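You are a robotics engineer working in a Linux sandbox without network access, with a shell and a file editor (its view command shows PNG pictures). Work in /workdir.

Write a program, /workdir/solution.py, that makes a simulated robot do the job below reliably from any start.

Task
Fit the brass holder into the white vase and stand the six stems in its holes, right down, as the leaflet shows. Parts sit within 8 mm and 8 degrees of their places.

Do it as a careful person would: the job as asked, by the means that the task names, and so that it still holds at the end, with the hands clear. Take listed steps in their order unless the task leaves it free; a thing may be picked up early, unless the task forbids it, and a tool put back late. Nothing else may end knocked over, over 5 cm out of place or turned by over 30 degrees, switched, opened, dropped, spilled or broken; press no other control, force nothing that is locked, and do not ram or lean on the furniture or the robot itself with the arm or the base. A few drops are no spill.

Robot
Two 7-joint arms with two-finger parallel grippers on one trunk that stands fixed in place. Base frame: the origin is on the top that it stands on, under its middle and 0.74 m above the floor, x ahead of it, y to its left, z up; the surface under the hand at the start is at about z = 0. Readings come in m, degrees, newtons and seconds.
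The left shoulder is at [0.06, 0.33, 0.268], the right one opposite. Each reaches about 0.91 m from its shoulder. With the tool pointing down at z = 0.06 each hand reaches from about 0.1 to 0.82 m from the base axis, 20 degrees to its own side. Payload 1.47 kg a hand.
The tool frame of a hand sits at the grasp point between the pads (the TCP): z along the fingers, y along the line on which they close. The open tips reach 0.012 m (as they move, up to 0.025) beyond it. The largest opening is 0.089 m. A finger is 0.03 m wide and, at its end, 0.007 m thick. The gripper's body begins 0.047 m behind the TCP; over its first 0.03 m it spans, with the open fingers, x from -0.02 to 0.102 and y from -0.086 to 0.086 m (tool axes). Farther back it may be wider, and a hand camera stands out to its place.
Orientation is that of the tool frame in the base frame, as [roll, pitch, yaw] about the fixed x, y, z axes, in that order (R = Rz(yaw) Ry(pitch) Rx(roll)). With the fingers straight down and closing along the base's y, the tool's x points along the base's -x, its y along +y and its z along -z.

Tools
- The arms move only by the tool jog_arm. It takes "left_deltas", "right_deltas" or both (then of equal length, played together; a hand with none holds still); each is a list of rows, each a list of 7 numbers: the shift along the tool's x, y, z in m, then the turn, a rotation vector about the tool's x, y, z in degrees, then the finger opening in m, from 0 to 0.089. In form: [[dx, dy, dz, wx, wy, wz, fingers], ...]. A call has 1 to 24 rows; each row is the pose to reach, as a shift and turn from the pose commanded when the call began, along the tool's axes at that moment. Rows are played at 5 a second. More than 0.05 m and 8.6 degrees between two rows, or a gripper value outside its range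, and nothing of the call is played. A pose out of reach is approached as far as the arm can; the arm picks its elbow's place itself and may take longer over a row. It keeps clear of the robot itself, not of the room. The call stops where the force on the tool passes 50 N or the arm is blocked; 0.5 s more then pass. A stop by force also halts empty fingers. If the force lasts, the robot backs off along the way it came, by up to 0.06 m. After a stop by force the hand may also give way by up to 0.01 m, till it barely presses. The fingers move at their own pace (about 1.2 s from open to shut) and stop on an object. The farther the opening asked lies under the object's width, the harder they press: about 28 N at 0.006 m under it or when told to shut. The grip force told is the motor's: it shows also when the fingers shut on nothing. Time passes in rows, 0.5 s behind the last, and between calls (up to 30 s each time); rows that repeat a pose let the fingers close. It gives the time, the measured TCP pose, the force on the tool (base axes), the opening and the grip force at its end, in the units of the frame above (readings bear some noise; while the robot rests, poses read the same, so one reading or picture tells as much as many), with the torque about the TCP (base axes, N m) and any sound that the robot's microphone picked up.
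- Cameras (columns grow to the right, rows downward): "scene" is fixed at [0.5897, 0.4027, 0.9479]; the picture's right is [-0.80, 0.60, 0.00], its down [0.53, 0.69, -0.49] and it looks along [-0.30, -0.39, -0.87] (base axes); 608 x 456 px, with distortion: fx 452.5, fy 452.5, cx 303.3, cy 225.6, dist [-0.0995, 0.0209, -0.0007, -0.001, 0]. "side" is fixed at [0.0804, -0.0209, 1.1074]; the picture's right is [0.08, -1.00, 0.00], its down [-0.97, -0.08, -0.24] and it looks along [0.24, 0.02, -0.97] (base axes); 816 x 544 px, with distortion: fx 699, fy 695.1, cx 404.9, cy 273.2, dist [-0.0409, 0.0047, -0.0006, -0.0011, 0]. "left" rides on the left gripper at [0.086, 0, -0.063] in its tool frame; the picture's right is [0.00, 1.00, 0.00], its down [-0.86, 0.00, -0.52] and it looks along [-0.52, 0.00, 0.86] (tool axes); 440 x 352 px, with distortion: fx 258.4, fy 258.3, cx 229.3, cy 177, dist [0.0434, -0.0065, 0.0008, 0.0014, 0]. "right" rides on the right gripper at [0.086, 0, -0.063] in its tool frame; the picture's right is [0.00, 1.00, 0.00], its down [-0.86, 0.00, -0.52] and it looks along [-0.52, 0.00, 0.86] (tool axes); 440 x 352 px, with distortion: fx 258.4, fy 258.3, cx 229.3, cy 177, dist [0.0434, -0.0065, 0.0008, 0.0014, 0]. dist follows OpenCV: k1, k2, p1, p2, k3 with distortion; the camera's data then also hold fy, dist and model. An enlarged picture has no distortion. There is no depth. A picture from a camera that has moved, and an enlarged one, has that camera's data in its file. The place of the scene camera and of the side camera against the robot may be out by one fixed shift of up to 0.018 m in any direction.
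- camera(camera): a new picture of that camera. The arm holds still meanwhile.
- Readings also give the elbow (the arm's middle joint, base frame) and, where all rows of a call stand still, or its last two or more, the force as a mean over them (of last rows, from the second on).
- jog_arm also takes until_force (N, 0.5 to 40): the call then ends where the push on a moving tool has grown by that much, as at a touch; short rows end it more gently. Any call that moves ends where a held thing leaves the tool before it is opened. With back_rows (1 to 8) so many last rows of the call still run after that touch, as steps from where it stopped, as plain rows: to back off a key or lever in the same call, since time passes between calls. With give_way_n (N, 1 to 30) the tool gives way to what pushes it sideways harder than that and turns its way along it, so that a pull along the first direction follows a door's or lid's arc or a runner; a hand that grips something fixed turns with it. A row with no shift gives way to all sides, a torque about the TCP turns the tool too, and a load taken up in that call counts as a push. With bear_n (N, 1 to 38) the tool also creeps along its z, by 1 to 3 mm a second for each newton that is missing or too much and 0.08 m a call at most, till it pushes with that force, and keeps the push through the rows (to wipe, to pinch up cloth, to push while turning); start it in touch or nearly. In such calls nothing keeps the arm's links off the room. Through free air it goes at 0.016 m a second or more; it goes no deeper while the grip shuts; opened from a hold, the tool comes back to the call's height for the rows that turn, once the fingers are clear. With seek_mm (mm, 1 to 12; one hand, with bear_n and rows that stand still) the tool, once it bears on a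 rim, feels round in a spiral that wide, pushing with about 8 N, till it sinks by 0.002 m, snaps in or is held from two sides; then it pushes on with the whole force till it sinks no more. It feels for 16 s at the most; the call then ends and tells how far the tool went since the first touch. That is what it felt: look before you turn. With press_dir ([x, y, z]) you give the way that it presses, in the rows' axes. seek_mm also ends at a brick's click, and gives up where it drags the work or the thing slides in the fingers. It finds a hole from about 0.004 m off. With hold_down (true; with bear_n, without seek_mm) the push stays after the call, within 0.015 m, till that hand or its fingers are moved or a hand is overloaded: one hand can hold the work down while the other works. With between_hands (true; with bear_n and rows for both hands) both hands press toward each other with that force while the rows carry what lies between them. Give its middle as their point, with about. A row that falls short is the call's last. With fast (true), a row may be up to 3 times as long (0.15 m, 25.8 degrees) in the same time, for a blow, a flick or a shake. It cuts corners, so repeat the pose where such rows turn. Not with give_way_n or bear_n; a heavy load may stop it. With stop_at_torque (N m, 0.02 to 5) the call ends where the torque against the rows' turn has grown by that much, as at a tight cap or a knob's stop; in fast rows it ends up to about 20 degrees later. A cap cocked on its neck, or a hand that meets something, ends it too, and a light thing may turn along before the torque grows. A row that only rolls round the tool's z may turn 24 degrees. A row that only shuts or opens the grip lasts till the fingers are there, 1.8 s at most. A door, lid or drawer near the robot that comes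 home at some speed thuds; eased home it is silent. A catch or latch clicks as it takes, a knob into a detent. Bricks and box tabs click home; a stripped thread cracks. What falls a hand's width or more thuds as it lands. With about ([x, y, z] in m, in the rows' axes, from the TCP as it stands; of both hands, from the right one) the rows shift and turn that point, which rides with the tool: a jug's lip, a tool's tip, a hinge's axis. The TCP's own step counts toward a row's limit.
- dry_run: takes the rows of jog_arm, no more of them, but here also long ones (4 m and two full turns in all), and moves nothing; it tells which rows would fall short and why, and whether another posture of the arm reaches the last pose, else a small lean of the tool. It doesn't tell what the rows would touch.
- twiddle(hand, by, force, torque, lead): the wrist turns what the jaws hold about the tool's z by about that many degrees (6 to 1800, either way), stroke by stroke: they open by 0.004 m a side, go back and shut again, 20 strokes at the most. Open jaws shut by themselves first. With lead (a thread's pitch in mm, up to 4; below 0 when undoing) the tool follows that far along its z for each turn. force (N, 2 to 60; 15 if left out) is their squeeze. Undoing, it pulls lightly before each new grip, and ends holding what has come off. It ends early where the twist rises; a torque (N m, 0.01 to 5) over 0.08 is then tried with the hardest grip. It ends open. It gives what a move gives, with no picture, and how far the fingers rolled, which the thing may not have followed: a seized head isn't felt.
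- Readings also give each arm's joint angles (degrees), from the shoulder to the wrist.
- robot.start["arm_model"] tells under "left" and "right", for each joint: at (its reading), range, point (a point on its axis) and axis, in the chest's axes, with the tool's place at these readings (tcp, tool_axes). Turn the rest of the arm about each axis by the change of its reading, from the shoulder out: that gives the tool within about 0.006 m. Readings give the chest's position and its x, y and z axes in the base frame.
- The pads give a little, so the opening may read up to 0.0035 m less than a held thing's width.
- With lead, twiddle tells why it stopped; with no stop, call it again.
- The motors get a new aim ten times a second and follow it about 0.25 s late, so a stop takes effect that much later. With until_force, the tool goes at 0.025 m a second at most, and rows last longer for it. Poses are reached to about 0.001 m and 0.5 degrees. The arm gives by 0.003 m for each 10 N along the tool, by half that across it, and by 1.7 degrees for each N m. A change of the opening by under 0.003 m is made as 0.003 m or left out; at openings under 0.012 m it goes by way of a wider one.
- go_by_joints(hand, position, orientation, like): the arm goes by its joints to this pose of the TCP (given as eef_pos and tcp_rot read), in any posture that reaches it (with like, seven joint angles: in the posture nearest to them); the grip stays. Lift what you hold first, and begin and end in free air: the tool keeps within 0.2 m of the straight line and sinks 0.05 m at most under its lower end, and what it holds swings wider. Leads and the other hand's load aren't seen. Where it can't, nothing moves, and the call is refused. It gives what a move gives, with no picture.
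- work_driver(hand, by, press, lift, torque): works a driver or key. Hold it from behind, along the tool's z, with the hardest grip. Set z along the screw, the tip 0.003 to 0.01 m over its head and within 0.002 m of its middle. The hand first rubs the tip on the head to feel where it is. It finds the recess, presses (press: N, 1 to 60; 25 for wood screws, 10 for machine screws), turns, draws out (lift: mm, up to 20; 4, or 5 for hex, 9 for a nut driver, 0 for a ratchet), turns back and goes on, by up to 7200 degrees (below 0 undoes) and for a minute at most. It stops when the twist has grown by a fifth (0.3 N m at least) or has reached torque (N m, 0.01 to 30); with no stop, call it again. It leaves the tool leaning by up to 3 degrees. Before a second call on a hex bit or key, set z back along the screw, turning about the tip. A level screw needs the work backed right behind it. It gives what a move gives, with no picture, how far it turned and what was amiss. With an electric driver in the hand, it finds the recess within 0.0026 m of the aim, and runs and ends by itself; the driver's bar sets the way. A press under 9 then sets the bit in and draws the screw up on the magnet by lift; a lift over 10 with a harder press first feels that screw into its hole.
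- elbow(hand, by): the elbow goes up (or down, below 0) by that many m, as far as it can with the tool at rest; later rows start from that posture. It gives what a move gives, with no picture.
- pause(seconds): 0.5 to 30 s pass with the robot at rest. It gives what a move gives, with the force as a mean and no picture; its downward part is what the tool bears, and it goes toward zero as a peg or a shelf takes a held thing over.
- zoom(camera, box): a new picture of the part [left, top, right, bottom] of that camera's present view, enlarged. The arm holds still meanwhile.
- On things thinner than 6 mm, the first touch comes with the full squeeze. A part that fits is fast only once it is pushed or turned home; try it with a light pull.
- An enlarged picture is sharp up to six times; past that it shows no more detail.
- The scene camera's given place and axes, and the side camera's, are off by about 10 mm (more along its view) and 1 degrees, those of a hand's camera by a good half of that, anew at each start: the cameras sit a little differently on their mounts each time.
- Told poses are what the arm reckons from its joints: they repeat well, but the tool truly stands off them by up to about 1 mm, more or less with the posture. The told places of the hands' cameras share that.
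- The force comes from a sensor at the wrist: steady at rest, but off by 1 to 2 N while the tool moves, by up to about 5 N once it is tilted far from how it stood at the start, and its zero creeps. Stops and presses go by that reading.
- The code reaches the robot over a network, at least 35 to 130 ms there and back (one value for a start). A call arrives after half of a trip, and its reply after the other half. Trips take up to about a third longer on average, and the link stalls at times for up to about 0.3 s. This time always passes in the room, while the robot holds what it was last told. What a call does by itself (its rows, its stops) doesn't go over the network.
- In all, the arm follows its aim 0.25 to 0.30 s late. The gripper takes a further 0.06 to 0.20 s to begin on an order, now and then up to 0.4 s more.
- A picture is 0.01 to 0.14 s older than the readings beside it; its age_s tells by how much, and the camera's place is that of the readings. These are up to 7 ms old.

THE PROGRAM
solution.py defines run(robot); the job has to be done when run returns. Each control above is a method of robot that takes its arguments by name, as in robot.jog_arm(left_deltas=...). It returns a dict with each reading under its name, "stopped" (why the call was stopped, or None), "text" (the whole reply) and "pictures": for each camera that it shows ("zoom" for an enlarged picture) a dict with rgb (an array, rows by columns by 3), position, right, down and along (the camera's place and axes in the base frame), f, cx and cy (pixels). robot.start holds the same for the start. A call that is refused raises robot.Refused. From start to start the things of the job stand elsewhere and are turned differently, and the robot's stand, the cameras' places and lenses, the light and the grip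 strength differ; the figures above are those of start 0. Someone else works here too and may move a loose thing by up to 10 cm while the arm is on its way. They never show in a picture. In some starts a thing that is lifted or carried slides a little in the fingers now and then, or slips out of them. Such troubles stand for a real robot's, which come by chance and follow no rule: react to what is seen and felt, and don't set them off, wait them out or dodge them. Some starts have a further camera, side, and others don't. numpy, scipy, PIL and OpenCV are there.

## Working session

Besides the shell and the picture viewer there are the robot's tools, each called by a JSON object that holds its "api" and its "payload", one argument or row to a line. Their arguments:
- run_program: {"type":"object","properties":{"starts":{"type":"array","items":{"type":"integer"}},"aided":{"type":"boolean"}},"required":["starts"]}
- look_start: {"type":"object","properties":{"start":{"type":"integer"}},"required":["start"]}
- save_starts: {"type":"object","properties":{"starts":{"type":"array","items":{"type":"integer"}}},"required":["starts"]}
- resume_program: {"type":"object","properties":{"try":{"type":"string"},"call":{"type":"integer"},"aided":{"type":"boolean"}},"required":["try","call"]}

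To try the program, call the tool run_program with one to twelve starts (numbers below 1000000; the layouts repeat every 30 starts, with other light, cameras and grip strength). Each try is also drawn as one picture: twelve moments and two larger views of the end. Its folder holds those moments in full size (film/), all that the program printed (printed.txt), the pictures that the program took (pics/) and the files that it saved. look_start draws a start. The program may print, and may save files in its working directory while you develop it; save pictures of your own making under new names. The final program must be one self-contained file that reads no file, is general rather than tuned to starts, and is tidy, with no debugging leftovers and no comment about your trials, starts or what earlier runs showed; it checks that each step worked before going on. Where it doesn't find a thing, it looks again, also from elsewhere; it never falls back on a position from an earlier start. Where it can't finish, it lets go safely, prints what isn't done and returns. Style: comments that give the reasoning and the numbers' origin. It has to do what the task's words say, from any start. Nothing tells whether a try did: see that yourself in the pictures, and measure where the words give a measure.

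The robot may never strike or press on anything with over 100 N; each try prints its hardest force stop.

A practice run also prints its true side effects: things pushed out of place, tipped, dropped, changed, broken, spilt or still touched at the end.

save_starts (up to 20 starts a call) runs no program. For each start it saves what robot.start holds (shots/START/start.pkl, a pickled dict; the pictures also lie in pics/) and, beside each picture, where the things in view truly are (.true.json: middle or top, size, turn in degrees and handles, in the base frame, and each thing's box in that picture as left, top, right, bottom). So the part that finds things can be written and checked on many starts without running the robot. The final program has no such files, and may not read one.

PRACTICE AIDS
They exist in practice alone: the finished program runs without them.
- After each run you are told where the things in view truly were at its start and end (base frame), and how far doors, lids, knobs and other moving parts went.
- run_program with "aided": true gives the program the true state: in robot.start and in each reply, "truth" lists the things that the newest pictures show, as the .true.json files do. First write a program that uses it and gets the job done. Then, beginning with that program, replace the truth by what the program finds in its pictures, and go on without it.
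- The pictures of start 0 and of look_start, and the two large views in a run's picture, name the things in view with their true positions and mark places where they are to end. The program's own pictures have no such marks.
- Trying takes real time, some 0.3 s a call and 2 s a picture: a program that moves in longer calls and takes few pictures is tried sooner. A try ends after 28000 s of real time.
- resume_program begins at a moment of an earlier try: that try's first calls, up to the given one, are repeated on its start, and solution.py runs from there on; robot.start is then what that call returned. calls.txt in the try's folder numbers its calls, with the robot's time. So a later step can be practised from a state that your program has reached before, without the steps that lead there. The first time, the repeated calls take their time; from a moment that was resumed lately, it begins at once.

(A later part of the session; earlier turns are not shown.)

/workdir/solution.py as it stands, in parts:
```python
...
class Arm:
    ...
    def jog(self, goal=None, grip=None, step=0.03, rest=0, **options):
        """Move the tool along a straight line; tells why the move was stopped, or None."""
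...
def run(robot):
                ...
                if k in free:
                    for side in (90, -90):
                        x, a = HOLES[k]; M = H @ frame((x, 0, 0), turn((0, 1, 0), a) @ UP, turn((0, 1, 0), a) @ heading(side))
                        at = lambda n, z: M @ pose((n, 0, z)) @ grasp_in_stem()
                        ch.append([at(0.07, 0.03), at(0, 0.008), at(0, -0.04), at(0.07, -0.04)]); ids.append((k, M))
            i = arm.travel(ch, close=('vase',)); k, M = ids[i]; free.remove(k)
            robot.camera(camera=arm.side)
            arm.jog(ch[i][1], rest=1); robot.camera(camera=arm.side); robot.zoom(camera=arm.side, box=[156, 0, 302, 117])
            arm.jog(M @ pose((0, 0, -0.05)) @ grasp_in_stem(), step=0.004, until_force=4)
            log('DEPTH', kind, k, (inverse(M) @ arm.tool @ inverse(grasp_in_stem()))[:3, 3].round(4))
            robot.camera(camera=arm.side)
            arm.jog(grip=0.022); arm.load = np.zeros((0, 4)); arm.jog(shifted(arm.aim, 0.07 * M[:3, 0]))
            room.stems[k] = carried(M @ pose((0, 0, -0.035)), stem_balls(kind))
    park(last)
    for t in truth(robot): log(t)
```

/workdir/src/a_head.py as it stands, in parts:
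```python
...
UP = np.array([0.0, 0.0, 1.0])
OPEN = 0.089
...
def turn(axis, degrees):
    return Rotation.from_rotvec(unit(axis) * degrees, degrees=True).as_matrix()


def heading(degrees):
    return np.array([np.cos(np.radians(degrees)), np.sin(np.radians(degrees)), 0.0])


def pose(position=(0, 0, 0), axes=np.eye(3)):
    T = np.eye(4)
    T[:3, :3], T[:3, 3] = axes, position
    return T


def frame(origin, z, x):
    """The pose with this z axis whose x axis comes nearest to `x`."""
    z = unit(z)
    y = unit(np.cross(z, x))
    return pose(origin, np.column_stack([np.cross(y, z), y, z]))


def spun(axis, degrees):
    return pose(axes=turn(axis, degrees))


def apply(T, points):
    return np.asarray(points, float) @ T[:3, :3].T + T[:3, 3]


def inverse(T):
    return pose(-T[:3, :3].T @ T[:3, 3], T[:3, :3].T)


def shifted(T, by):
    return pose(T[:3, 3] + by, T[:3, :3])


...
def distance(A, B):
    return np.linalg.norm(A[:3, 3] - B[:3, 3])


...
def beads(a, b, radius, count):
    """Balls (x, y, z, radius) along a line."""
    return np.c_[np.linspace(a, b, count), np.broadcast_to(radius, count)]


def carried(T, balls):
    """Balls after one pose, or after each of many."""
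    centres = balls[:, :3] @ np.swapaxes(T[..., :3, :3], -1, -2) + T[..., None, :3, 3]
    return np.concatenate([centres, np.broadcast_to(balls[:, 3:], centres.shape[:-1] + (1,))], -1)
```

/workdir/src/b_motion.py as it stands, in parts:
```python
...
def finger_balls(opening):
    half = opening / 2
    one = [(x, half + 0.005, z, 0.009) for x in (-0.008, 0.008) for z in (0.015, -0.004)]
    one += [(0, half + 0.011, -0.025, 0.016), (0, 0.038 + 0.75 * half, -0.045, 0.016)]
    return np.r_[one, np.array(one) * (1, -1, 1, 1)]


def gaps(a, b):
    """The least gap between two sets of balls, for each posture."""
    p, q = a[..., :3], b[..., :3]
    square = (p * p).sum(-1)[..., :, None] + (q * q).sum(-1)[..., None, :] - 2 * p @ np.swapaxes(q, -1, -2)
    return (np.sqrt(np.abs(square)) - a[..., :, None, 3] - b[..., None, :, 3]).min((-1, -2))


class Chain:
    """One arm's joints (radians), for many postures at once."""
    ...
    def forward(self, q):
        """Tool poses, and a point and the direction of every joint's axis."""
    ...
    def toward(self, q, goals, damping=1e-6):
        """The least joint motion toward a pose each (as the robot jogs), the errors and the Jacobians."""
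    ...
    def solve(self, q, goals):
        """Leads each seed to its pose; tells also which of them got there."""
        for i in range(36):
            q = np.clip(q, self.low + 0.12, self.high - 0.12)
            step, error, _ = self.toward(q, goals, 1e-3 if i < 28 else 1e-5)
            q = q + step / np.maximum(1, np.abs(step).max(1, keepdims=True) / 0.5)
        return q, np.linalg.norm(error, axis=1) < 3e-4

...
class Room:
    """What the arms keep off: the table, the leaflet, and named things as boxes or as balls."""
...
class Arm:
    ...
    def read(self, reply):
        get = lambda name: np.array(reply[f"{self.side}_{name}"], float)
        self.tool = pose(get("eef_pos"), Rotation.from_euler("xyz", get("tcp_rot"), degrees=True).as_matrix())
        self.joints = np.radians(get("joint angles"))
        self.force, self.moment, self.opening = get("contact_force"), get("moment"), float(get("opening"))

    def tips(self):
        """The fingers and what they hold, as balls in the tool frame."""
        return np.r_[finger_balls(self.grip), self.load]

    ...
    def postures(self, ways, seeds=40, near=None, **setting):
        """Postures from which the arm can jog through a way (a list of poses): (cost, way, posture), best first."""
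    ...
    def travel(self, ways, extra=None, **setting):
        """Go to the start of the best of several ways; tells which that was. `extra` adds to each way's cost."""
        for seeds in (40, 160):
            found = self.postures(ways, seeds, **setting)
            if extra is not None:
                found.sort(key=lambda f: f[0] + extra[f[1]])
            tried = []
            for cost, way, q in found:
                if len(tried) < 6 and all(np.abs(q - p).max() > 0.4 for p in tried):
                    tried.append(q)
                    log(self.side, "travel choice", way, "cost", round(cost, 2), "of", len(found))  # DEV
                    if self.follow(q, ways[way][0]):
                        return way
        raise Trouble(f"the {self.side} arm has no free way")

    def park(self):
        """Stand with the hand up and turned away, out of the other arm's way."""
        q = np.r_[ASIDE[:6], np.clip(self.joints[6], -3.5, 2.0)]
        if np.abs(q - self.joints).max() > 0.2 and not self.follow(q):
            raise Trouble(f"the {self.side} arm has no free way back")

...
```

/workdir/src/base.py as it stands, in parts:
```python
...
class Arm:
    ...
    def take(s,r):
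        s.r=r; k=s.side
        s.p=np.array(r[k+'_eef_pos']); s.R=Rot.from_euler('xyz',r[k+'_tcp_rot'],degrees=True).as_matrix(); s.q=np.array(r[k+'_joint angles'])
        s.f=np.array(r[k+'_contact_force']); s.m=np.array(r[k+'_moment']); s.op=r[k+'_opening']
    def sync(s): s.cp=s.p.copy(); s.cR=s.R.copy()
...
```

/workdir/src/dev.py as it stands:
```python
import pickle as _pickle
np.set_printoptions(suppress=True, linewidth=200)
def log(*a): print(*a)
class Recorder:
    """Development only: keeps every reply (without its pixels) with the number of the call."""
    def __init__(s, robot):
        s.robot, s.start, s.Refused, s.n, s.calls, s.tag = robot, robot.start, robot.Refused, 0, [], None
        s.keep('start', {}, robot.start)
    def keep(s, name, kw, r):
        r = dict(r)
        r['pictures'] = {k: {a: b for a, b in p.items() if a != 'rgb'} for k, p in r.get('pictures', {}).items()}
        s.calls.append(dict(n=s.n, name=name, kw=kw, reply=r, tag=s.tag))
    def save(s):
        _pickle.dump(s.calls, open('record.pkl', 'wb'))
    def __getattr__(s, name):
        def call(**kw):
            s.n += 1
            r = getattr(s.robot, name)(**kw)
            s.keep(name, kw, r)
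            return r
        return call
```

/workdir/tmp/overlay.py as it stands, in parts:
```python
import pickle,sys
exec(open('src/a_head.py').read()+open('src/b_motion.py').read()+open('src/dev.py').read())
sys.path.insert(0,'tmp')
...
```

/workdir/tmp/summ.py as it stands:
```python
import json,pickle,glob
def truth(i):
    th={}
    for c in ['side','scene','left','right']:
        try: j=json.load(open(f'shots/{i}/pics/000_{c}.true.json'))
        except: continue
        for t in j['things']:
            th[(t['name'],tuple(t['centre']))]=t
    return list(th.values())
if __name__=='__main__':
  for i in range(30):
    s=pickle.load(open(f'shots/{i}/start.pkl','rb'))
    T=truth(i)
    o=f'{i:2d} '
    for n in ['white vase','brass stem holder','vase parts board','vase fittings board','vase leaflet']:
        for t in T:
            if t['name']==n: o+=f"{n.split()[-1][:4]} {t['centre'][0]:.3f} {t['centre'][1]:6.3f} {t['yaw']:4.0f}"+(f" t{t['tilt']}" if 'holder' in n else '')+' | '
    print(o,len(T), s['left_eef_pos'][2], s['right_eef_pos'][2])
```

```bash
cd /workdir && cat > src/aided.py <<'EOF'

HOLES = [(-0.065, -32.5), (-0.039, -19.5), (-0.013, -6.5), (0.013, 6.5), (0.039, 19.5), (0.065, 32.5)]
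PAIRS = {"long": (2, 3), "flower": (1, 4), "short": (0, 5)}
LENGTH = {"long": 0.269, "flower": 0.205, "short": 0.204}
LEAN, HOLD = 40.0, 0.088
_c, _s = np.cos(np.radians(LEAN)), np.sin(np.radians(LEAN))
GRASP = frame((0, 0, HOLD), (-_c, 0, -_s), (_s, 0, -_c)) @ pose((0, 0, -0.012))
DOWN = np.diag([-1., 1, -1])
def stem_balls(kind):
    n = LENGTH[kind]
    if kind == 'flower':
        return np.r_[beads((0, 0, 0.003), (0, 0, n - 0.03), 0.004, 14), [(0, 0, n - 0.012, 0.012)]]
    return np.r_[beads((0, 0, 0.003), (0, 0, n - 0.09), 0.004, 11), beads((0, 0, n - 0.072), (0, 0, n - 0.012), 0.019, 4)]
def kind_of(n): return 'long' if 'long' in n else 'short' if 'short' in n else 'flower' if 'flower' in n else None
def hole_pose(H, k, side=90):
    x, a = HOLES[k]
    return H @ pose((x, 0, 0), turn((0, 1, 0), a)) @ spun(UP, side + (0 if x > 0 else 180))
SIDES = [90, -90, 105, -105, 75, -75, 60, -60, 45, -45, 30, -30, 15, -15, 0]
def back(T, d): return T @ pose((0, 0, -d))
def place_ways(H, k, grasp):
    ways = []
    for side in SIDES:
        at = lambda z: hole_pose(H, k, side) @ pose((0, 0, z)) @ grasp
        ways.append([back(at(0.006), 0.05), at(0.006), at(-0.042), back(at(-0.042), 0.06)])
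    return ways, [0.012 * abs(abs(s) - 90) for s in SIDES]
def pick_ways(S):
    ways = []
    for roll in (0, 15, -15):
        for side in (0.05, -0.05):
            g = S @ spun(UP, roll) @ GRASP
            ways.append([shifted(g, 0.08 * UP + side * S[:3, 1]), shifted(g, 0.08 * UP), g, shifted(g, 0.09 * UP)])
    return ways, [0, 0, 1.5, 1.5, 1.5, 1.5]
MOUNT = frame((0.086, 0, -0.063), (-0.517, 0, 0.856), (0, 1, 0))
def view_from(arm, at):
    arm.travel([[frame(at, -UP, heading(90 + y)) @ inverse(MOUNT)] for y in (0, 25, -25, 60, -60)], [0, 0.5, 0.5, 1.5, 1.5])
def zoom_on(robot, arm, P, z):
    c = apply(inverse(arm.tool @ MOUNT), P); u, v = 229.3 + 258.4 * c[0] / c[2], 177 + 258.4 * c[1] / c[2]
    a, b = 220 / z, 176 / z
    u = min(max(u, a), 440 - a); v = min(max(v, b), 352 - b)
    return robot.zoom(camera=arm.side, box=[round(u - a), round(v - b), round(u + a), round(v + b)])
def run(robot):
    robot = Recorder(robot)
    try: job(robot)
    except Trouble as e: print('TROUBLE', e)
    finally: robot.save()
def job(robot):
    room = Room(); L = Arm(robot, 'left', room); R = Arm(robot, 'right', room); L.other = R; R.other = L
    known = {}; stems = []
    def note(r, tag=''):
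        for t in r.get('truth') or []:
            k = kind_of(t['name'])
            if k is None:
                old = known.get(t['name'])
                if old and np.linalg.norm(np.subtract(old['centre'], t['centre'])) > 0.01: log('CHANGED', tag, t)
                known[t['name']] = t
        return r.get('truth') or []
    def shot(arm, tag, P=None, z=1):
        robot.tag = tag
        r = robot.camera(camera=arm.side) if P is None else zoom_on(robot, arm, P, z)
        robot.tag = None
        return note(r, tag)
    get = lambda n: [t for k, t in known.items() if n in k][0]
    def lying(t):
        k = kind_of(t['name']); d = heading(t['yaw'] + 90)
        return frame(np.array(t['centre']) - d * LENGTH[k] / 2, d, UP)
    T0 = note(robot.start)
    lf = get('leaflet'); ax = heading(lf['yaw'] + 90)
    room.leaflet = frame(np.array([*lf['centre'][:2], 0]) - 0.0965 * ax, UP, ax)
    def vase():
        v = get('white'); V = frame([*v['centre'][:2], 0], UP, heading(v['yaw']))
        room.boxes['vase'] = (shifted(V, 0.05 * UP), (0.168, 0.056, 0.1)); return V
    V = vase()
    for arm in (L, R):
        for y in (-0.045, 0.045): shot(arm, 'finger_open', apply(arm.tool, (0, y, -0.005)), 3)
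        arm.jog(grip=0.0); shot(arm, 'finger_shut', apply(arm.tool, (0, 0, 0.005)), 3); arm.jog(grip=OPEN)
    seen = list(T0)
    for arm, spots in ((L, [(0.36, 0.12, 0.4), (0.30, 0.30, 0.38)]), (R, [(0.42, -0.12, 0.42), (0.36, -0.35, 0.38), (0.30, -0.53, 0.38)])):
        for at in spots:
            view_from(arm, at); seen += shot(arm, 'survey')
        if arm is L: L.park()
    todo = {}
    for t in seen:
        if kind_of(t['name']) and not any(np.linalg.norm(np.subtract(t['centre'], o['centre'])) < 0.01 for o in todo.values()):
            todo[len(todo)] = t
    log('stems', len(todo))
    for i, t in todo.items(): room.things[i] = carried(lying(t), stem_balls(kind_of(t['name'])))
    for attempt in range(4):
        h = get('holder'); H = frame([*h['centre'][:2], h['centre'][2] + 0.023], UP, heading(h['yaw']))
        G = [H @ pose((0, 0, 0.011), turn(UP, y) @ DOWN) for y in (0, 180)]
        ways = [[g @ pose((0, s, -0.1)), back(g, 0.1), g] for g in G for s in (0.06, -0.06)]
        R.jog(grip=OPEN)
        w = ways[R.travel(ways, close=())]
        shot(R, 'holder_side'); R.jog(w[1], rest=1); shot(R, 'holder_over')
        if np.linalg.norm(np.subtract(get('holder')['centre'], h['centre'])) > 0.004: continue
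        R.jog(w[2], rest=1); shot(R, 'holder_around'); R.jog(grip=0.0); shot(R, 'holder_gripped'); R.jog(shifted(w[2], 0.12 * UP))
        shot(R, 'holder_lifted'); log('holder lifted', get('holder'))
        if R.opening < 0.04: continue
        R.load = beads((-0.06, 0, 0.035), (0.06, 0, 0.035), 0.035, 5)
        for again in range(3):
            V = vase()
            G = [V @ pose((0, 0, 0.099 + 0.011), turn(UP, y) @ DOWN) for y in (0, 180)]
            ways = [[g @ pose((0, s, -0.11)), g @ pose((0, -s, -0.11)), back(g, 0.06), g] for g in G for s in (0.11, -0.11)]
            w = ways[R.travel(ways, close=('vase',))]
            shot(R, 'vase_a'); R.jog(w[1], rest=1); shot(R, 'vase_b')
            if distance(vase(), V) < 0.004: break
        log('holder carried', get('holder'), R.tool[:3, 3], R.opening)
        if R.opening < 0.04: R.load = NOTHING; continue
        R.jog(w[2]); R.jog(back(w[3], 0.036), rest=1); shot(R, 'holder_pre'); log('holder pre', get('holder'), get('white'))
        R.jog(back(w[3], -0.004), step=0.004, until_force=5)
        if R.tool[2, 3] > 0.114:
            log('JAMMED'); R.jog(back(R.aim, 0.002)); R.jog(rest=4, bear_n=12, seek_mm=3)
        R.jog(grip=0.075); R.load = NOTHING; R.jog(shifted(R.aim, 0.1 * UP)); shot(R, 'holder_seated')
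        log('holder seated', get('holder'), get('white'))
        break
    def holder():
        V = vase(); return shifted(V, 0.099 * UP)
    last = R; free = list(range(6))
    def cheapest(arm, ways, extra, **setting):
        found = arm.postures(ways, near=READY, other=ASIDE, **setting)
        return min([c + extra[w] for c, w, _ in found], default=99)
    for kind, holes in PAIRS.items():
        balls = stem_balls(kind); tips = np.r_[finger_balls(0.02), carried(inverse(GRASP), balls)]
        H = holder(); ids = [i for i, t in todo.items() if kind_of(t['name']) == kind]
        place = {}
        for k in holes:
            sibling = 5 - k; room.things['sibling'] = carried(hole_pose(H, sibling) @ pose((0, 0, -0.04)), balls)
            for arm in (L, R): place[arm, k] = cheapest(arm, *place_ways(H, k, GRASP), close=('vase',), tips=tips)
        del room.things['sibling']
        pick = {(arm, i): cheapest(arm, *pick_ways(lying(todo[i])), close=(i,), tips=finger_balls(0.03)) for arm in (L, R) for i in ids}
        log('costs', kind, {(a.side[0], k): round(c, 1) for (a, k), c in place.items()}, {(a.side[0], k): round(c, 1) for (a, k), c in pick.items()})
        plans = [[min([(pick[arm, i] + place[arm, k], arm.side, i, k) for arm in (L, R)]) for i, k in zip(ids, hs)] for hs in (holes, holes[::-1])]
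        plan = min(plans, key=lambda p: sum(s[0] for s in p))
        for _, side, i, k in sorted(plan, key=lambda s: s[1] != last.side):
            arm = L if side == 'left' else R
            if last is not arm: last.park()
            last = arm
            for attempt in range(3):
                t = todo[i]; S = lying(t)
                arm.jog(grip=0.03)
                ways, extra = pick_ways(S); w = ways[arm.travel(ways, extra, close=(i,))]
                shot(arm, 'stem_side'); arm.jog(w[1], rest=1); T = shot(arm, 'stem_over')
                T += note(robot.camera(camera='scene'))
                same = [o for o in T if o['name'] == t['name'] and o['tilt'] > 60 and not any(j != i and np.linalg.norm(np.subtract(o['centre'], p['centre'])) < 0.005 for j, p in todo.items())]
                if same and np.linalg.norm(np.subtract(same[0]['centre'], t['centre'])) > 0.004:
                    log('STEM MOVED', t, same[0]); todo[i] = same[0]; room.things[i] = carried(lying(same[0]), balls); continue
                break
            arm.jog(w[2], rest=1); shot(arm, 'stem_around'); arm.jog(grip=0.0)
            mid = lambda: apply(arm.tool @ inverse(GRASP), (0, 0, 0.03))
            shot(arm, 'stem_gripped', mid(), 3)
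            del room.things[i], todo[i]
            arm.jog(w[3]); T = shot(arm, 'stem_lifted', mid(), 3)
            def inhand(T, tag):
                E = arm.tool @ inverse(GRASP)
                near = sorted([o for o in T if o['name'] == t['name']], key=lambda o: np.linalg.norm(apply(inverse(E), o['centre']) - (0, 0, LENGTH[kind] / 2)))
                if near: log('INHAND', tag, kind, ((apply(inverse(E), near[0]['centre']) - (0, 0, LENGTH[kind] / 2)) * 1000).round(1), 'tilt', near[0]['tilt'], round(np.degrees(np.arccos(E[2, 2])), 1), 'op', arm.opening, near[0] if arm.opening < 0.002 else '')
            inhand(T, 'lifted')
            arm.load = carried(inverse(GRASP), balls)
            for again in range(3):
                if arm.opening < 0.002: break
                H = holder(); ways, extra = place_ways(H, k, GRASP); j = arm.travel(ways, extra, close=('vase',)); w = ways[j]
                T = shot(arm, 'hole_look'); inhand(T, 'look')
                if distance(holder(), H) < 0.003: break
            if arm.opening < 0.002:
                log('DROPPED', [o for o in note(robot.camera(camera='scene')) if o['name'] == t['name']]); arm.load = NOTHING
                arm.jog(grip=OPEN); view_from(arm, (0.34, -0.3 if arm is R else 0.15, 0.45)); shot(arm, 'search'); continue
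            M = hole_pose(H, k, SIDES[j]); log('SIDE', SIDES[j])
            shot(arm, 'hole_zoom', H[:3, 3], 1.6); shot(arm, 'stem_zoom', mid(), 3)
            arm.jog(w[1], rest=1); inhand(shot(arm, 'hole_pre', M[:3, 3], 2.5), 'pre')
            arm.jog(M @ pose((0, 0, -0.052)) @ GRASP, step=0.004, until_force=4)
            log('DEPTH', kind, k, (inverse(M) @ arm.tool @ inverse(GRASP))[:3, 3].round(4))
            inhand(shot(arm, 'hole_in'), 'in')
            arm.jog(grip=0.02); arm.load = NOTHING; arm.jog(back(arm.aim, 0.06)); shot(arm, 'hole_out')
            room.things['hole', k] = carried(M @ pose((0, 0, -0.04)), balls)
    last.park()
    for t in note(robot.camera(camera='scene')): log(t)
EOF
cat > tmp/mock.py <<'EOF'
import pickle,sys,time
src=''.join(open(f'src/{n}.py').read() for n in ['a_head','b_motion','dev','aided']); exec(src)
sys.path.insert(0,'tmp')
from summ import truth as TR
class Mock:
    class Refused(Exception): pass
    def __init__(s,i):
        s.start=pickle.load(open(f'shots/{i}/start.pkl','rb')); s.start['truth']=s.T=TR(i)
        s.c={k:Chain(s.start,k) for k in ['left','right']}; s.q={k:s.c[k].at.copy() for k in s.c}; s.n=0; s.tag=None
    def rep(s):
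        r={'t':0,'stopped':None,'text':'','truth':s.T}
        for k in s.c:
            T=s.c[k].forward(s.q[k])[0][0]
            r.update({k+'_eef_pos':T[:3,3],k+'_tcp_rot':Rotation.from_matrix(T[:3,:3]).as_euler('xyz',degrees=True),k+'_joint angles':np.degrees(s.q[k]),k+'_contact_force':[0,0,0],k+'_moment':[0,0,0],k+'_opening':0.05})
        return r
    def camera(s,**k): return {'truth':s.T}
    zoom=camera
    def go_by_joints(s,hand,position,orientation,like): s.q[hand]=np.radians(like); s.n+=1; return s.rep()
    def jog_arm(s,left_deltas=None,right_deltas=None,**kw):
        k='left' if left_deltas else 'right'; T=s.c[k].forward(s.q[k])[0][0]
        rows=left_deltas or right_deltas
        if 'until_force' in kw: rows=rows[:-2]
        for r in rows:
            g=T@pose(r[:3],Rotation.from_rotvec(r[3:6],degrees=True).as_matrix())
            for _ in range(4): s.q[k]=s.q[k]+s.c[k].toward(s.q[k],g)[0][0]
        return s.rep()
for i in map(int,sys.argv[1:]):
    out=[]; costs=[]
    def log(*a):
        if len(a)>1 and isinstance(a[1],str) and a[1]=='travel choice': out.append(f'{a[0][0]}{a[4]:.0f}')
        if a[0]=='SIDE': out.append(f'[{a[1]}]')
        if a[0]=='costs': costs.append(str(a[1:]).replace('np.float64','').replace("'",''))
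    t=time.time(); m=Mock(i)
    try: job(m); e='ok'
    except Trouble as x: e=str(x); print('\n'.join(costs))
    print(i,e,m.n,round(time.time()-t),' '.join(out[5:]),flush=True)
EOF
export OMP_NUM_THREADS=1 OPENBLAS_NUM_THREADS=1
(python tmp/mock.py $(seq 0 2 28) > tmp/a.txt 2>&1 &  python tmp/mock.py $(seq 1 2 29) > tmp/b.txt 2>&1; wait); cat tmp/a.txt tmp/b.txt
```

```text
(long, {(l, 2): (3.9), (r, 2): (3.8), (l, 3): (4.7), (r, 3): (3.7)}, {(l, 1): (4.4), (l, 4): (5.6), (r, 1): 99, (r, 4): (4.3)})
(flower, {(l, 1): (3.8), (r, 1): (3.8), (l, 4): (4.7), (r, 4): (3.7)}, {(l, 0): (3.7), (l, 3): (3.2), (r, 0): 99, (r, 3): (3.4)})
0 the right arm has no free way 37 5 r2 r2 r4 r2 [90] l7 l4 [-75] l4 l4 [-90] r4
2 ok 53 7 r1 r1 r4 r1 [-90] l4 l4 [-90] l3 l5 [90] r4 r4 r4 [-90] r3 r4 [-90] r4 r4 r4 [-90]
4 ok 50 7 r2 r2 r5 r2 [-45] l5 l5 [-90] l4 l6 [90] l3 l4 l4 [90] l4 l4 [105] r3 r5 r4 [105]
(long, {(l, 2): (4.3), (r, 2): (3.8), (l, 3): (4.5), (r, 3): (3.8)}, {(l, 1): (4.8), (l, 4): (7.1), (r, 1): 99, (r, 4): (4.6)})
(flower, {(l, 1): (4.0), (r, 1): (4.0), (l, 4): (6.7), (r, 4): (3.9)}, {(l, 0): (4.2), (l, 3): (3.3), (r, 0): 99, (r, 3): (3.3)})
6 the right arm has no free way 33 4 r1 r2 r4 r2 [-75] l5 l4 [-90] l4 l5 [-60] r5
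8 ok 53 6 r2 r2 r4 r1 [90] r5 r5 r4 [-90] r3 r4 [-90] l2 l4 [75] l4 l5 [90] r4 r5 r4 [-90]
10 ok 45 6 r2 r1 r4 r1 [90] r5 r4 r4 [-90] r3 r3 [90] r3 r2 r4 [-90] r3 r3 [90] r5 r4 r4 [-90]
12 ok 56 6 r2 r2 r4 r2 [90] l5 l5 [90] l4 l5 [90] l4 l4 l5 [-90] l5 l5 [-90] r4 r6 r4 [-60]
14 ok 54 5 r2 r2 r4 r2 [105] l5 l4 [90] l3 l4 [90] l6 l3 l5 [-60] r4 r4 [-75] r4 r4 r4 [-90]
(long, {(l, 2): (4.7), (r, 2): (3.9), (l, 3): (4.3), (r, 3): (4.0)}, {(l, 1): (3.9), (l, 4): 99, (r, 1): (4.9), (r, 4): (4.7)})
(flower, {(l, 1): (4.9), (r, 1): (4.0), (l, 4): (4.7), (r, 4): (4.5)}, {(l, 0): (3.3), (l, 3): (2.9), (r, 0): (9.4), (r, 3): (4.6)})
16 the left arm has no free way 25 6 r1 r2 r5 r2 [105] l4 l4 [90] l3 l4 [-45] l4 l5 l3 l3 l3 l5 l4 l5 l3 l3 l5 l5
18 ok 53 7 r1 r1 r5 r2 [-90] l4 l4 [-90] l4 l2 l4 [-45] r4 r4 r5 [90] r3 r3 [90] r5 r4 r4 [90]
20 ok 43 6 r2 r1 r4 r1 [-60] l4 l4 [-90] l2 l4 [-90] r4 r4 r4 [90] r4 r3 [-90] l4 l4 [-90]
(long, {(l, 2): (4.5), (r, 2): (3.9), (l, 3): (4.0), (r, 3): (4.0)}, {(l, 1): (4.5), (l, 4): (9.6), (r, 1): (5.1), (r, 4): (4.1)})
(flower, {(l, 1): (5.5), (r, 1): (3.9), (l, 4): (3.8), (r, 4): (4.1)}, {(l, 0): (4.1), (l, 3): (3.4), (r, 0): 99, (r, 3): (3.3)})
22 the right arm has no free way 33 4 r1 r2 r4 r2 [-45] l5 l4 [-90] l3 l4 [-75] r4

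24 the right arm has no free way 10 1 
(long, {(l, 2): (4.1), (r, 2): (3.9), (l, 3): (6.5), (r, 3): (3.8)}, {(l, 1): (4.2), (l, 4): 99, (r, 1): 99, (r, 4): (6.5)})
(flower, {(l, 1): (3.8), (r, 1): (4.1), (l, 4): 99, (r, 4): (3.7)}, {(l, 0): (3.4), (l, 3): (3.1), (r, 0): 99, (r, 3): (3.4)})
26 the right arm has no free way 29 4 r1 r1 r6 r2 [105] l5 l4 [-90] l3 l4 [-90] r4
(long, {(l, 2): (4.7), (r, 2): (4.0), (l, 3): (4.0), (r, 3): (4.0)}, {(l, 1): (4.2), (l, 4): (4.2), (r, 1): 99, (r, 4): (4.7)})
(flower, {(l, 1): (4.3), (r, 1): (4.0), (l, 4): (4.2), (r, 4): (4.1)}, {(l, 0): (3.6), (l, 3): (3.2), (r, 0): 99, (r, 3): (5.7)})
(short, {(l, 0): 99, (r, 0): (4.5), (l, 5): (5.7), (r, 5): (4.4)}, {(l, 2): (3.5), (l, 5): 99, (r, 2): 99, (r, 5): (4.6)})
28 the right arm has no free way 39 6 r2 r2 r4 r1 [-60] l5 l4 [-90] l4 l5 [90] l4 l2 l4 [-90] l4 l4 [-105] r3
(long, {(l, 2): (4.7), (r, 2): (3.7), (l, 3): (4.5), (r, 3): (3.8)}, {(l, 1): (4.3), (l, 4): 99, (r, 1): 99, (r, 4): (4.5)})
(flower, {(l, 1): (4.7), (r, 1): (3.9), (l, 4): (5.1), (r, 4): (4.0)}, {(l, 0): (3.7), (l, 3): (3.3), (r, 0): 99, (r, 3): (3.5)})
1 the right arm has no free way 31 4 r1 r1 r5 r1 [90] l5 l4 [75] l5 l4 [-45] r4
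(long, {(l, 2): (4.1), (r, 2): (4.5), (l, 3): (4.1), (r, 3): (4.4)}, {(l, 1): (4.3), (l, 4): 99, (r, 1): 99, (r, 4): (4.0)})
(flower, {(l, 1): (3.8), (r, 1): (4.8), (l, 4): 99, (r, 4): (4.4)}, {(l, 0): (3.7), (l, 3): (3.2), (r, 0): 99, (r, 3): (4.2)})
3 the right arm has no free way 33 4 r3 r1 r3 r2 [-60] l5 l5 [-90] l4 l4 [-90] r5
(long, {(l, 2): (4.6), (r, 2): (4.0), (l, 3): (4.1), (r, 3): (4.1)}, {(l, 1): (4.4), (l, 4): (5.5), (r, 1): (8.7), (r, 4): (4.6)})
(flower, {(l, 1): (4.3), (r, 1): (4.3), (l, 4): (4.4), (r, 4): (4.1)}, {(l, 0): (3.8), (l, 3): (3.2), (r, 0): 99, (r, 3): (3.3)})
5 the right arm has no free way 31 3 r1 r2 r5 r2 [-75] l5 l4 [-90] l3 l4 [90] r4
(long, {(l, 2): 99, (r, 2): (3.8), (l, 3): (4.0), (r, 3): (4.0)}, {(l, 1): (4.3), (l, 4): 99, (r, 1): 99, (r, 4): (4.0)})
(flower, {(l, 1): 99, (r, 1): (3.6), (l, 4): (3.9), (r, 4): (3.8)}, {(l, 0): (3.7), (l, 3): (3.3), (r, 0): 99, (r, 3): (4.4)})
7 the left arm has no free way 19 6 r1 r2 r4 r2 [45] l5 l4 [90] l4 l4 l3 l4 l4 l6 l4 l4 l5 l5 l3 l4
9 ok 56 7 r1 r2 r4 r1 [75] r5 r4 r4 [75] r3 r3 [90] l4 l5 [-90] r4 r4 [90] r3 r4 r3 [90]
(long, {(l, 2): (4.3), (r, 2): (4.0), (l, 3): (4.7), (r, 3): (4.1)}, {(l, 1): (4.5), (l, 4): (5.4), (r, 1): 99, (r, 4): (4.6)})
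(flower, {(l, 1): (4.2), (r, 1): (4.5), (l, 4): (5.6), (r, 4): (7.1)}, {(l, 0): (3.8), (l, 3): (3.3), (r, 0): 99, (r, 3): 99})
(short, {(l, 0): (4.5), (r, 0): (4.4), (l, 5): 99, (r, 5): 99}, {(l, 2): (3.6), (l, 5): 99, (r, 2): 99, (r, 5): (4.5)})
11 the left arm has no free way 36 7 r1 r2 r5 r2 [90] l5 l4 [60] l4 l5 [75] l4 l2 l5 [90] l5 l9 l11
13 ok 54 8 r1 r2 r5 r2 [-105] r4 r5 r4 [75] r3 r3 [90] l4 l6 l6 [-75] l4 l4 l4 [-90] r6 r4 r3 [90]
(long, {(l, 2): (4.0), (r, 2): (4.0), (l, 3): 99, (r, 3): (4.0)}, {(l, 1): (4.5), (l, 4): 99, (r, 1): 99, (r, 4): (3.9)})
(flower, {(l, 1): (3.9), (r, 1): (3.8), (l, 4): 99, (r, 4): (3.8)}, {(l, 0): (3.9), (l, 3): (3.3), (r, 0): 99, (r, 3): (3.7)})
15 the right arm has no free way 36 4 r3 r2 r3 r1 [45] l5 l5 [90] l4 l5 [-90] r5
17 ok 54 6 r1 r1 r4 r3 [-105] l4 l4 [90] l2 l4 [-90] l4 l2 l4 [90] r6 r4 [-90] r4 r5 r5 [-75]
19 ok 51 6 r1 r1 r4 r1 [90] r5 r4 r4 [-90] r3 r4 [-90] l2 l4 [75] r4 r4 [-90] r4 r4 r3 [90]
21 ok 53 6 r2 r2 r4 r2 [-105] r5 r5 r4 [60] r3 r3 [90] l4 l5 [-90] r4 r4 [90] r3 r4 r3 [90]
23 ok 48 6 r1 r1 r5 r1 [-90] r5 r6 r4 [90] r3 r3 [-90] l4 l5 [90] r4 r4 [-90] r5 r4 r4 [-75]
25 ok 53 6 r3 r3 l5 l2 [-90] l9 l5 l5 [90] l4 l6 [-90] l5 l3 l6 [90] l3 l4 [-90] r4 r7 r5 [105]
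(long, {(l, 2): (4.2), (r, 2): (4.3), (l, 3): (4.4), (r, 3): (4.4)}, {(l, 1): (4.6), (l, 4): (5.4), (r, 1): 99, (r, 4): (4.1)})
(flower, {(l, 1): (3.8), (r, 1): (4.3), (l, 4): (7.6), (r, 4): (4.5)}, {(l, 0): (4.2), (l, 3): (3.4), (r, 0): (9.2), (r, 3): (3.4)})
27 the right arm has no free way 32 4 r1 r1 r3 r1 [-60] l6 l4 [-90] l3 l4 [-75] r4
(long, {(l, 2): (4.5), (r, 2): (3.6), (l, 3): (4.2), (r, 3): (3.7)}, {(l, 1): (3.8), (l, 4): (7.4), (r, 1): 99, (r, 4): (4.6)})
(flower, {(l, 1): (4.4), (r, 1): (3.7), (l, 4): (4.1), (r, 4): (3.8)}, {(l, 0): (3.2), (l, 3): (2.8), (r, 0): 99, (r, 3): (3.5)})
29 the left arm has no free way back 30 4 r3 r1 r5 r2 [90] l4 l4 [-60] l4 l4 [-60]
```

```bash
cd /workdir && python - <<'EOF'
s=open('tmp/mock.py').read()
s=s.replace("""        return s.rep()
for i in""","""        if rows[-1][6]==0 and g[2,3]<0.06:
            s.T.remove(min([t for t in s.T if kind_of(t['name'])],key=lambda t:np.linalg.norm((np.array(t['centre'])-g[:3,3])[:2]*[0.3,1])))
        return s.rep()
for i in""")
open('tmp/mock.py','w').write(s)
EOF
export OMP_NUM_THREADS=1 OPENBLAS_NUM_THREADS=1
(python tmp/mock.py $(seq 0 2 28) > tmp/a.txt 2>&1 &  python tmp/mock.py $(seq 1 2 29) > tmp/b.txt 2>&1; wait); cat tmp/a.txt tmp/b.txt | grep -v " ok " ; cat tmp/a.txt tmp/b.txt | grep -c " ok "
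```

```text
(long, {(l, 2): (4.7), (r, 2): (3.9), (l, 3): (4.3), (r, 3): (4.0)}, {(l, 1): (3.9), (l, 4): 99, (r, 1): (4.9), (r, 4): (4.7)})
(flower, {(l, 1): (4.9), (r, 1): (4.0), (l, 4): (4.7), (r, 4): (4.5)}, {(l, 0): (3.3), (l, 3): (2.9), (r, 0): (9.4), (r, 3): (4.6)})
16 the left arm has no free way 25 5 r1 r2 r5 r2 [105] l4 l4 [90] l3 l4 [-45] l4 l5 l3 l3 l3 l5 l4 l5 l3 l3 l5 l5

24 the right arm has no free way 10 1 
(long, {(l, 2): 99, (r, 2): (3.8), (l, 3): (4.0), (r, 3): (4.0)}, {(l, 1): (4.3), (l, 4): 99, (r, 1): 99, (r, 4): (4.0)})
(flower, {(l, 1): 99, (r, 1): (3.6), (l, 4): (3.9), (r, 4): (3.8)}, {(l, 0): (3.7), (l, 3): (3.3), (r, 0): 99, (r, 3): (4.4)})
7 the left arm has no free way 19 5 r1 r2 r4 r2 [45] l5 l4 [90] l4 l4 l3 l4 l4 l6 l4 l4 l5 l5 l3 l4
(long, {(l, 2): (4.3), (r, 2): (4.0), (l, 3): (4.7), (r, 3): (4.1)}, {(l, 1): (4.5), (l, 4): (5.4), (r, 1): 99, (r, 4): (4.6)})
(flower, {(l, 1): (4.2), (r, 1): (4.5), (l, 4): (5.6), (r, 4): (7.1)}, {(l, 0): (3.8), (l, 3): (3.3), (r, 0): 99, (r, 3): 99})
(short, {(l, 0): (4.3), (r, 0): (4.4), (l, 5): (11.0), (r, 5): 99}, {(l, 2): (3.6), (l, 5): 99, (r, 2): 99, (r, 5): (4.5)})
11 the left arm has no free way 33 6 r1 r2 r5 r2 [90] l5 l4 [60] l4 l5 [75] l4 l5 [90] l5 l8
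(long, {(l, 2): (4.5), (r, 2): (3.6), (l, 3): (4.2), (r, 3): (3.7)}, {(l, 1): (3.8), (l, 4): (7.4), (r, 1): 99, (r, 4): (4.6)})
(flower, {(l, 1): (4.4), (r, 1): (3.7), (l, 4): (4.1), (r, 4): (3.8)}, {(l, 0): (3.2), (l, 3): (2.8), (r, 0): 99, (r, 3): (3.5)})
29 the left arm has no free way back 30 4 r3 r1 r5 r2 [90] l4 l4 [-60] l4 l4 [-60]
25
```

```bash
cd /workdir && cat >> src/dev.py <<'EOF'
def why(arm, q, close=None, tips=None, other=None):
    T, links = arm.chain.links(q); links = links[0]; out = []
    body, tp = carried(T[0], BODY), carried(T[0], arm.tips() if tips is None else tips)
    for pre, B in (('L', links), ('B', body), ('T', tp)):
        for i, b in enumerate(B):
            b = b[None]
            out.append((round(float(gaps(b, arm.other.balls(other))), 3), pre + str(i), 'other'))
            if pre == 'L' and i < 2: continue
            if pre != 'L': out.append((round(float(gaps(b, links[:7])) + 0.02, 3), pre + str(i), 'self'))
            elif i >= 7: out.append((round(float(gaps(b, links[:2])) + 0.02, 3), pre + str(i), 'self'))
            for n, t in arm.room.things.items():
                if not (pre == 'T' and close and n in close): out.append((round(float(gaps(b, t)), 3), pre + str(i), n))
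            r = Room(); r.leaflet = arm.room.leaflet; r.things = {0: np.array([[9, 9, 9, 0.]])}
            out.append((round(float(r.gap(b, -1)), 3), pre + str(i), 'leaflet'))
            r.leaflet = None
            out.append((round(float(r.gap(b, 0.055 if close is None or pre == 'L' else 0.015 if pre == 'B' else -1)), 3), pre + str(i), 'floor'))
            r.boxes = arm.room.boxes
            if not (pre == 'T' and close and 'vase' in close): out.append((round(float(r.gap(b, -1)), 3), pre + str(i), 'box'))
    return sorted(out, key=lambda o: o[0])[:3]
EOF
python - <<'EOF'
s=open('/workdir/tmp/mock.py').read()
s=s.replace("for i in map(int","""_tr=Arm.travel
def tr(self,ways,extra=None,**k):
    try: return _tr(self,ways,extra,**k)
    except Trouble:
        print('here',np.degrees(self.joints).round(),why(self,self.joints))
        for j,w in enumerate(ways):
            o=[]
            for P in w:
                q,ok=self.chain.solve(READY+self.rng.normal(0,1,(200,7)),P); q=q[ok]
                if len(q): g=self.gap(q,**k); b=q[g.argmax()]; o.append((np.degrees(b).round().astype(int).tolist(),why(self,b,**k)[0]))
                else: o.append(None)
            print(j,min([x for x in o if x],key=lambda x:x[1][0]) if all(o) else o)
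        raise
Arm.travel=tr
for i in map(int""")
open('/workdir/tmp/mock.py','w').write(s)
EOF
export OMP_NUM_THREADS=1 OPENBLAS_NUM_THREADS=1; python tmp/mock.py 16 7 | grep -E "here|no free"; python tmp/mock.py 24 11 | cut -c1-200
```

```text
here [  84.  -15.  -11.  159. -125.   41.  -49.] [(0.031, 'T0', ('hole', 1)), (0.031, 'T6', ('hole', 1)), (0.04, 'T2', ('hole', 1))]
16 the left arm has no free way 25 7 r1 r2 r5 r2 [105] l4 l4 [90] l3 l4 [-45] l4 l5 l3 l3 l3 l5 l4 l5 l3 l3 l5 l5
here [ 67.  -6.  15. 141. -68.  51. -51.] [(0.025, 'L9', 'stand'), (0.029, 'L8', 'stand'), (0.03, 'T0', ('hole', 3))]
7 the left arm has no free way 19 6 r1 r2 r4 r2 [45] l5 l4 [90] l4 l4 l3 l4 l4 l6 l4 l4 l5 l5 l3 l4
here [-73. -18.  49. 122. -11.  90. 129.] [(0.086, 'B4', 'self'), (0.11, 'B2', 'self'), (0.126, 'B7', 'self')]
0 ([-114, 111, 104, 139, -94, 115, 30], (-0.003, 'T6', 5))
1 ([-114, 111, 104, 139, -94, 115, 30], (-0.003, 'T6', 5))
2 ([66, -109, -77, 139, -93, 113, -149], (-0.003, 'T2', 5))
3 ([66, -109, -77, 139, -93, 113, -149], (-0.003, 'T2', 5))

24 the right arm has no free way 10 1 
here [  -6.    4.   24.  132.   16.   82. -160.] [(0.052, 'T23', 'floor'), (0.052, 'T24', 'floor'), (0.052, 'T25', 'floor')]
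0 ([60, 56, 48, 56, -40, 139, 38], (-0.054, 'L8', 'other'))
1 ([57, -39, 15, 170, -121, 12, -80], (0.002, 'L7', 'self'))
2 ([42, 45, 52, 81, -28, 120, 52], (0.002, 'L9', 'other'))
3 ([168, 59, -118, 165, -69, -52, -132], (0.006, 'T5', ('hole', 4)))
4 ([67, 59, 39, 58, -46, 136, 23], (-0.115, 'L9', 'other'))
5 ([-109, 15, -168, 164, -119, 42, -63], (0.009, 'T12', ('hole', 4)))
6 ([127, 108, -113, 67, 41, 128, -62], (-0.149, 'L9', 'other'))
7 ([-68, 14, 168, 160, -96, 65, -66], (-0.025, 'L10', 'stand'))
8 ([-42, -66, 116, 80, -6, 109, -40], (-0.093, 'L9', 'other'))
9 ([168, -7, -52, 151, -79, 86, -55], (-0.067, 'B4', 'stand'))
10 ([-25, -72, 106, 104, -3, 90, -55], (-0.033, 'L9', 'other'))
11 ([-5, -109, 87, 119, -142, -55, 51], (-0.071, 'B6', 'stand'))
12 ([58, 47, 56, 107, -71, 133, -10], (-0.006, 'L6', 'stand'))
13 ([-18, -109, 86, 103, -149, -67, 69], (-0.04, 'B6', 'stand'))
14 ([-138, -77, -94, 118, -100, 162, -19], (-0.042, 'L7', 'stand'))
(long, {(l, 2): (4.3), (r, 2): (4.0), (l, 3): (4.7), (r, 3): (4.1)}, {(l, 1): (4.5), (l, 4): (5.4), (r, 1): 99, (r, 4): (4.6)})
(flower, {(l, 1): (4.2), (r, 1): (4.5), (l, 4): (5.6), (r, 4): (7.1)}, {(l, 0): (3.8), (l, 3): (3.3), (r, 0): 99, (r, 3): 99})
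(short, {(l, 0): (4.3), (r, 0): (4.4), (l, 5): (11.0), (r, 5): 99}, {(l, 2): (3.6), (l, 5): 99, (r, 2): 99, (r, 5): (4.5)})
11 the left arm has no free way 33 9 r1 r2 r5 r2 [90] l5 l4 [60] l4 l5 [75] l4 l5 [90] l5 l8
```

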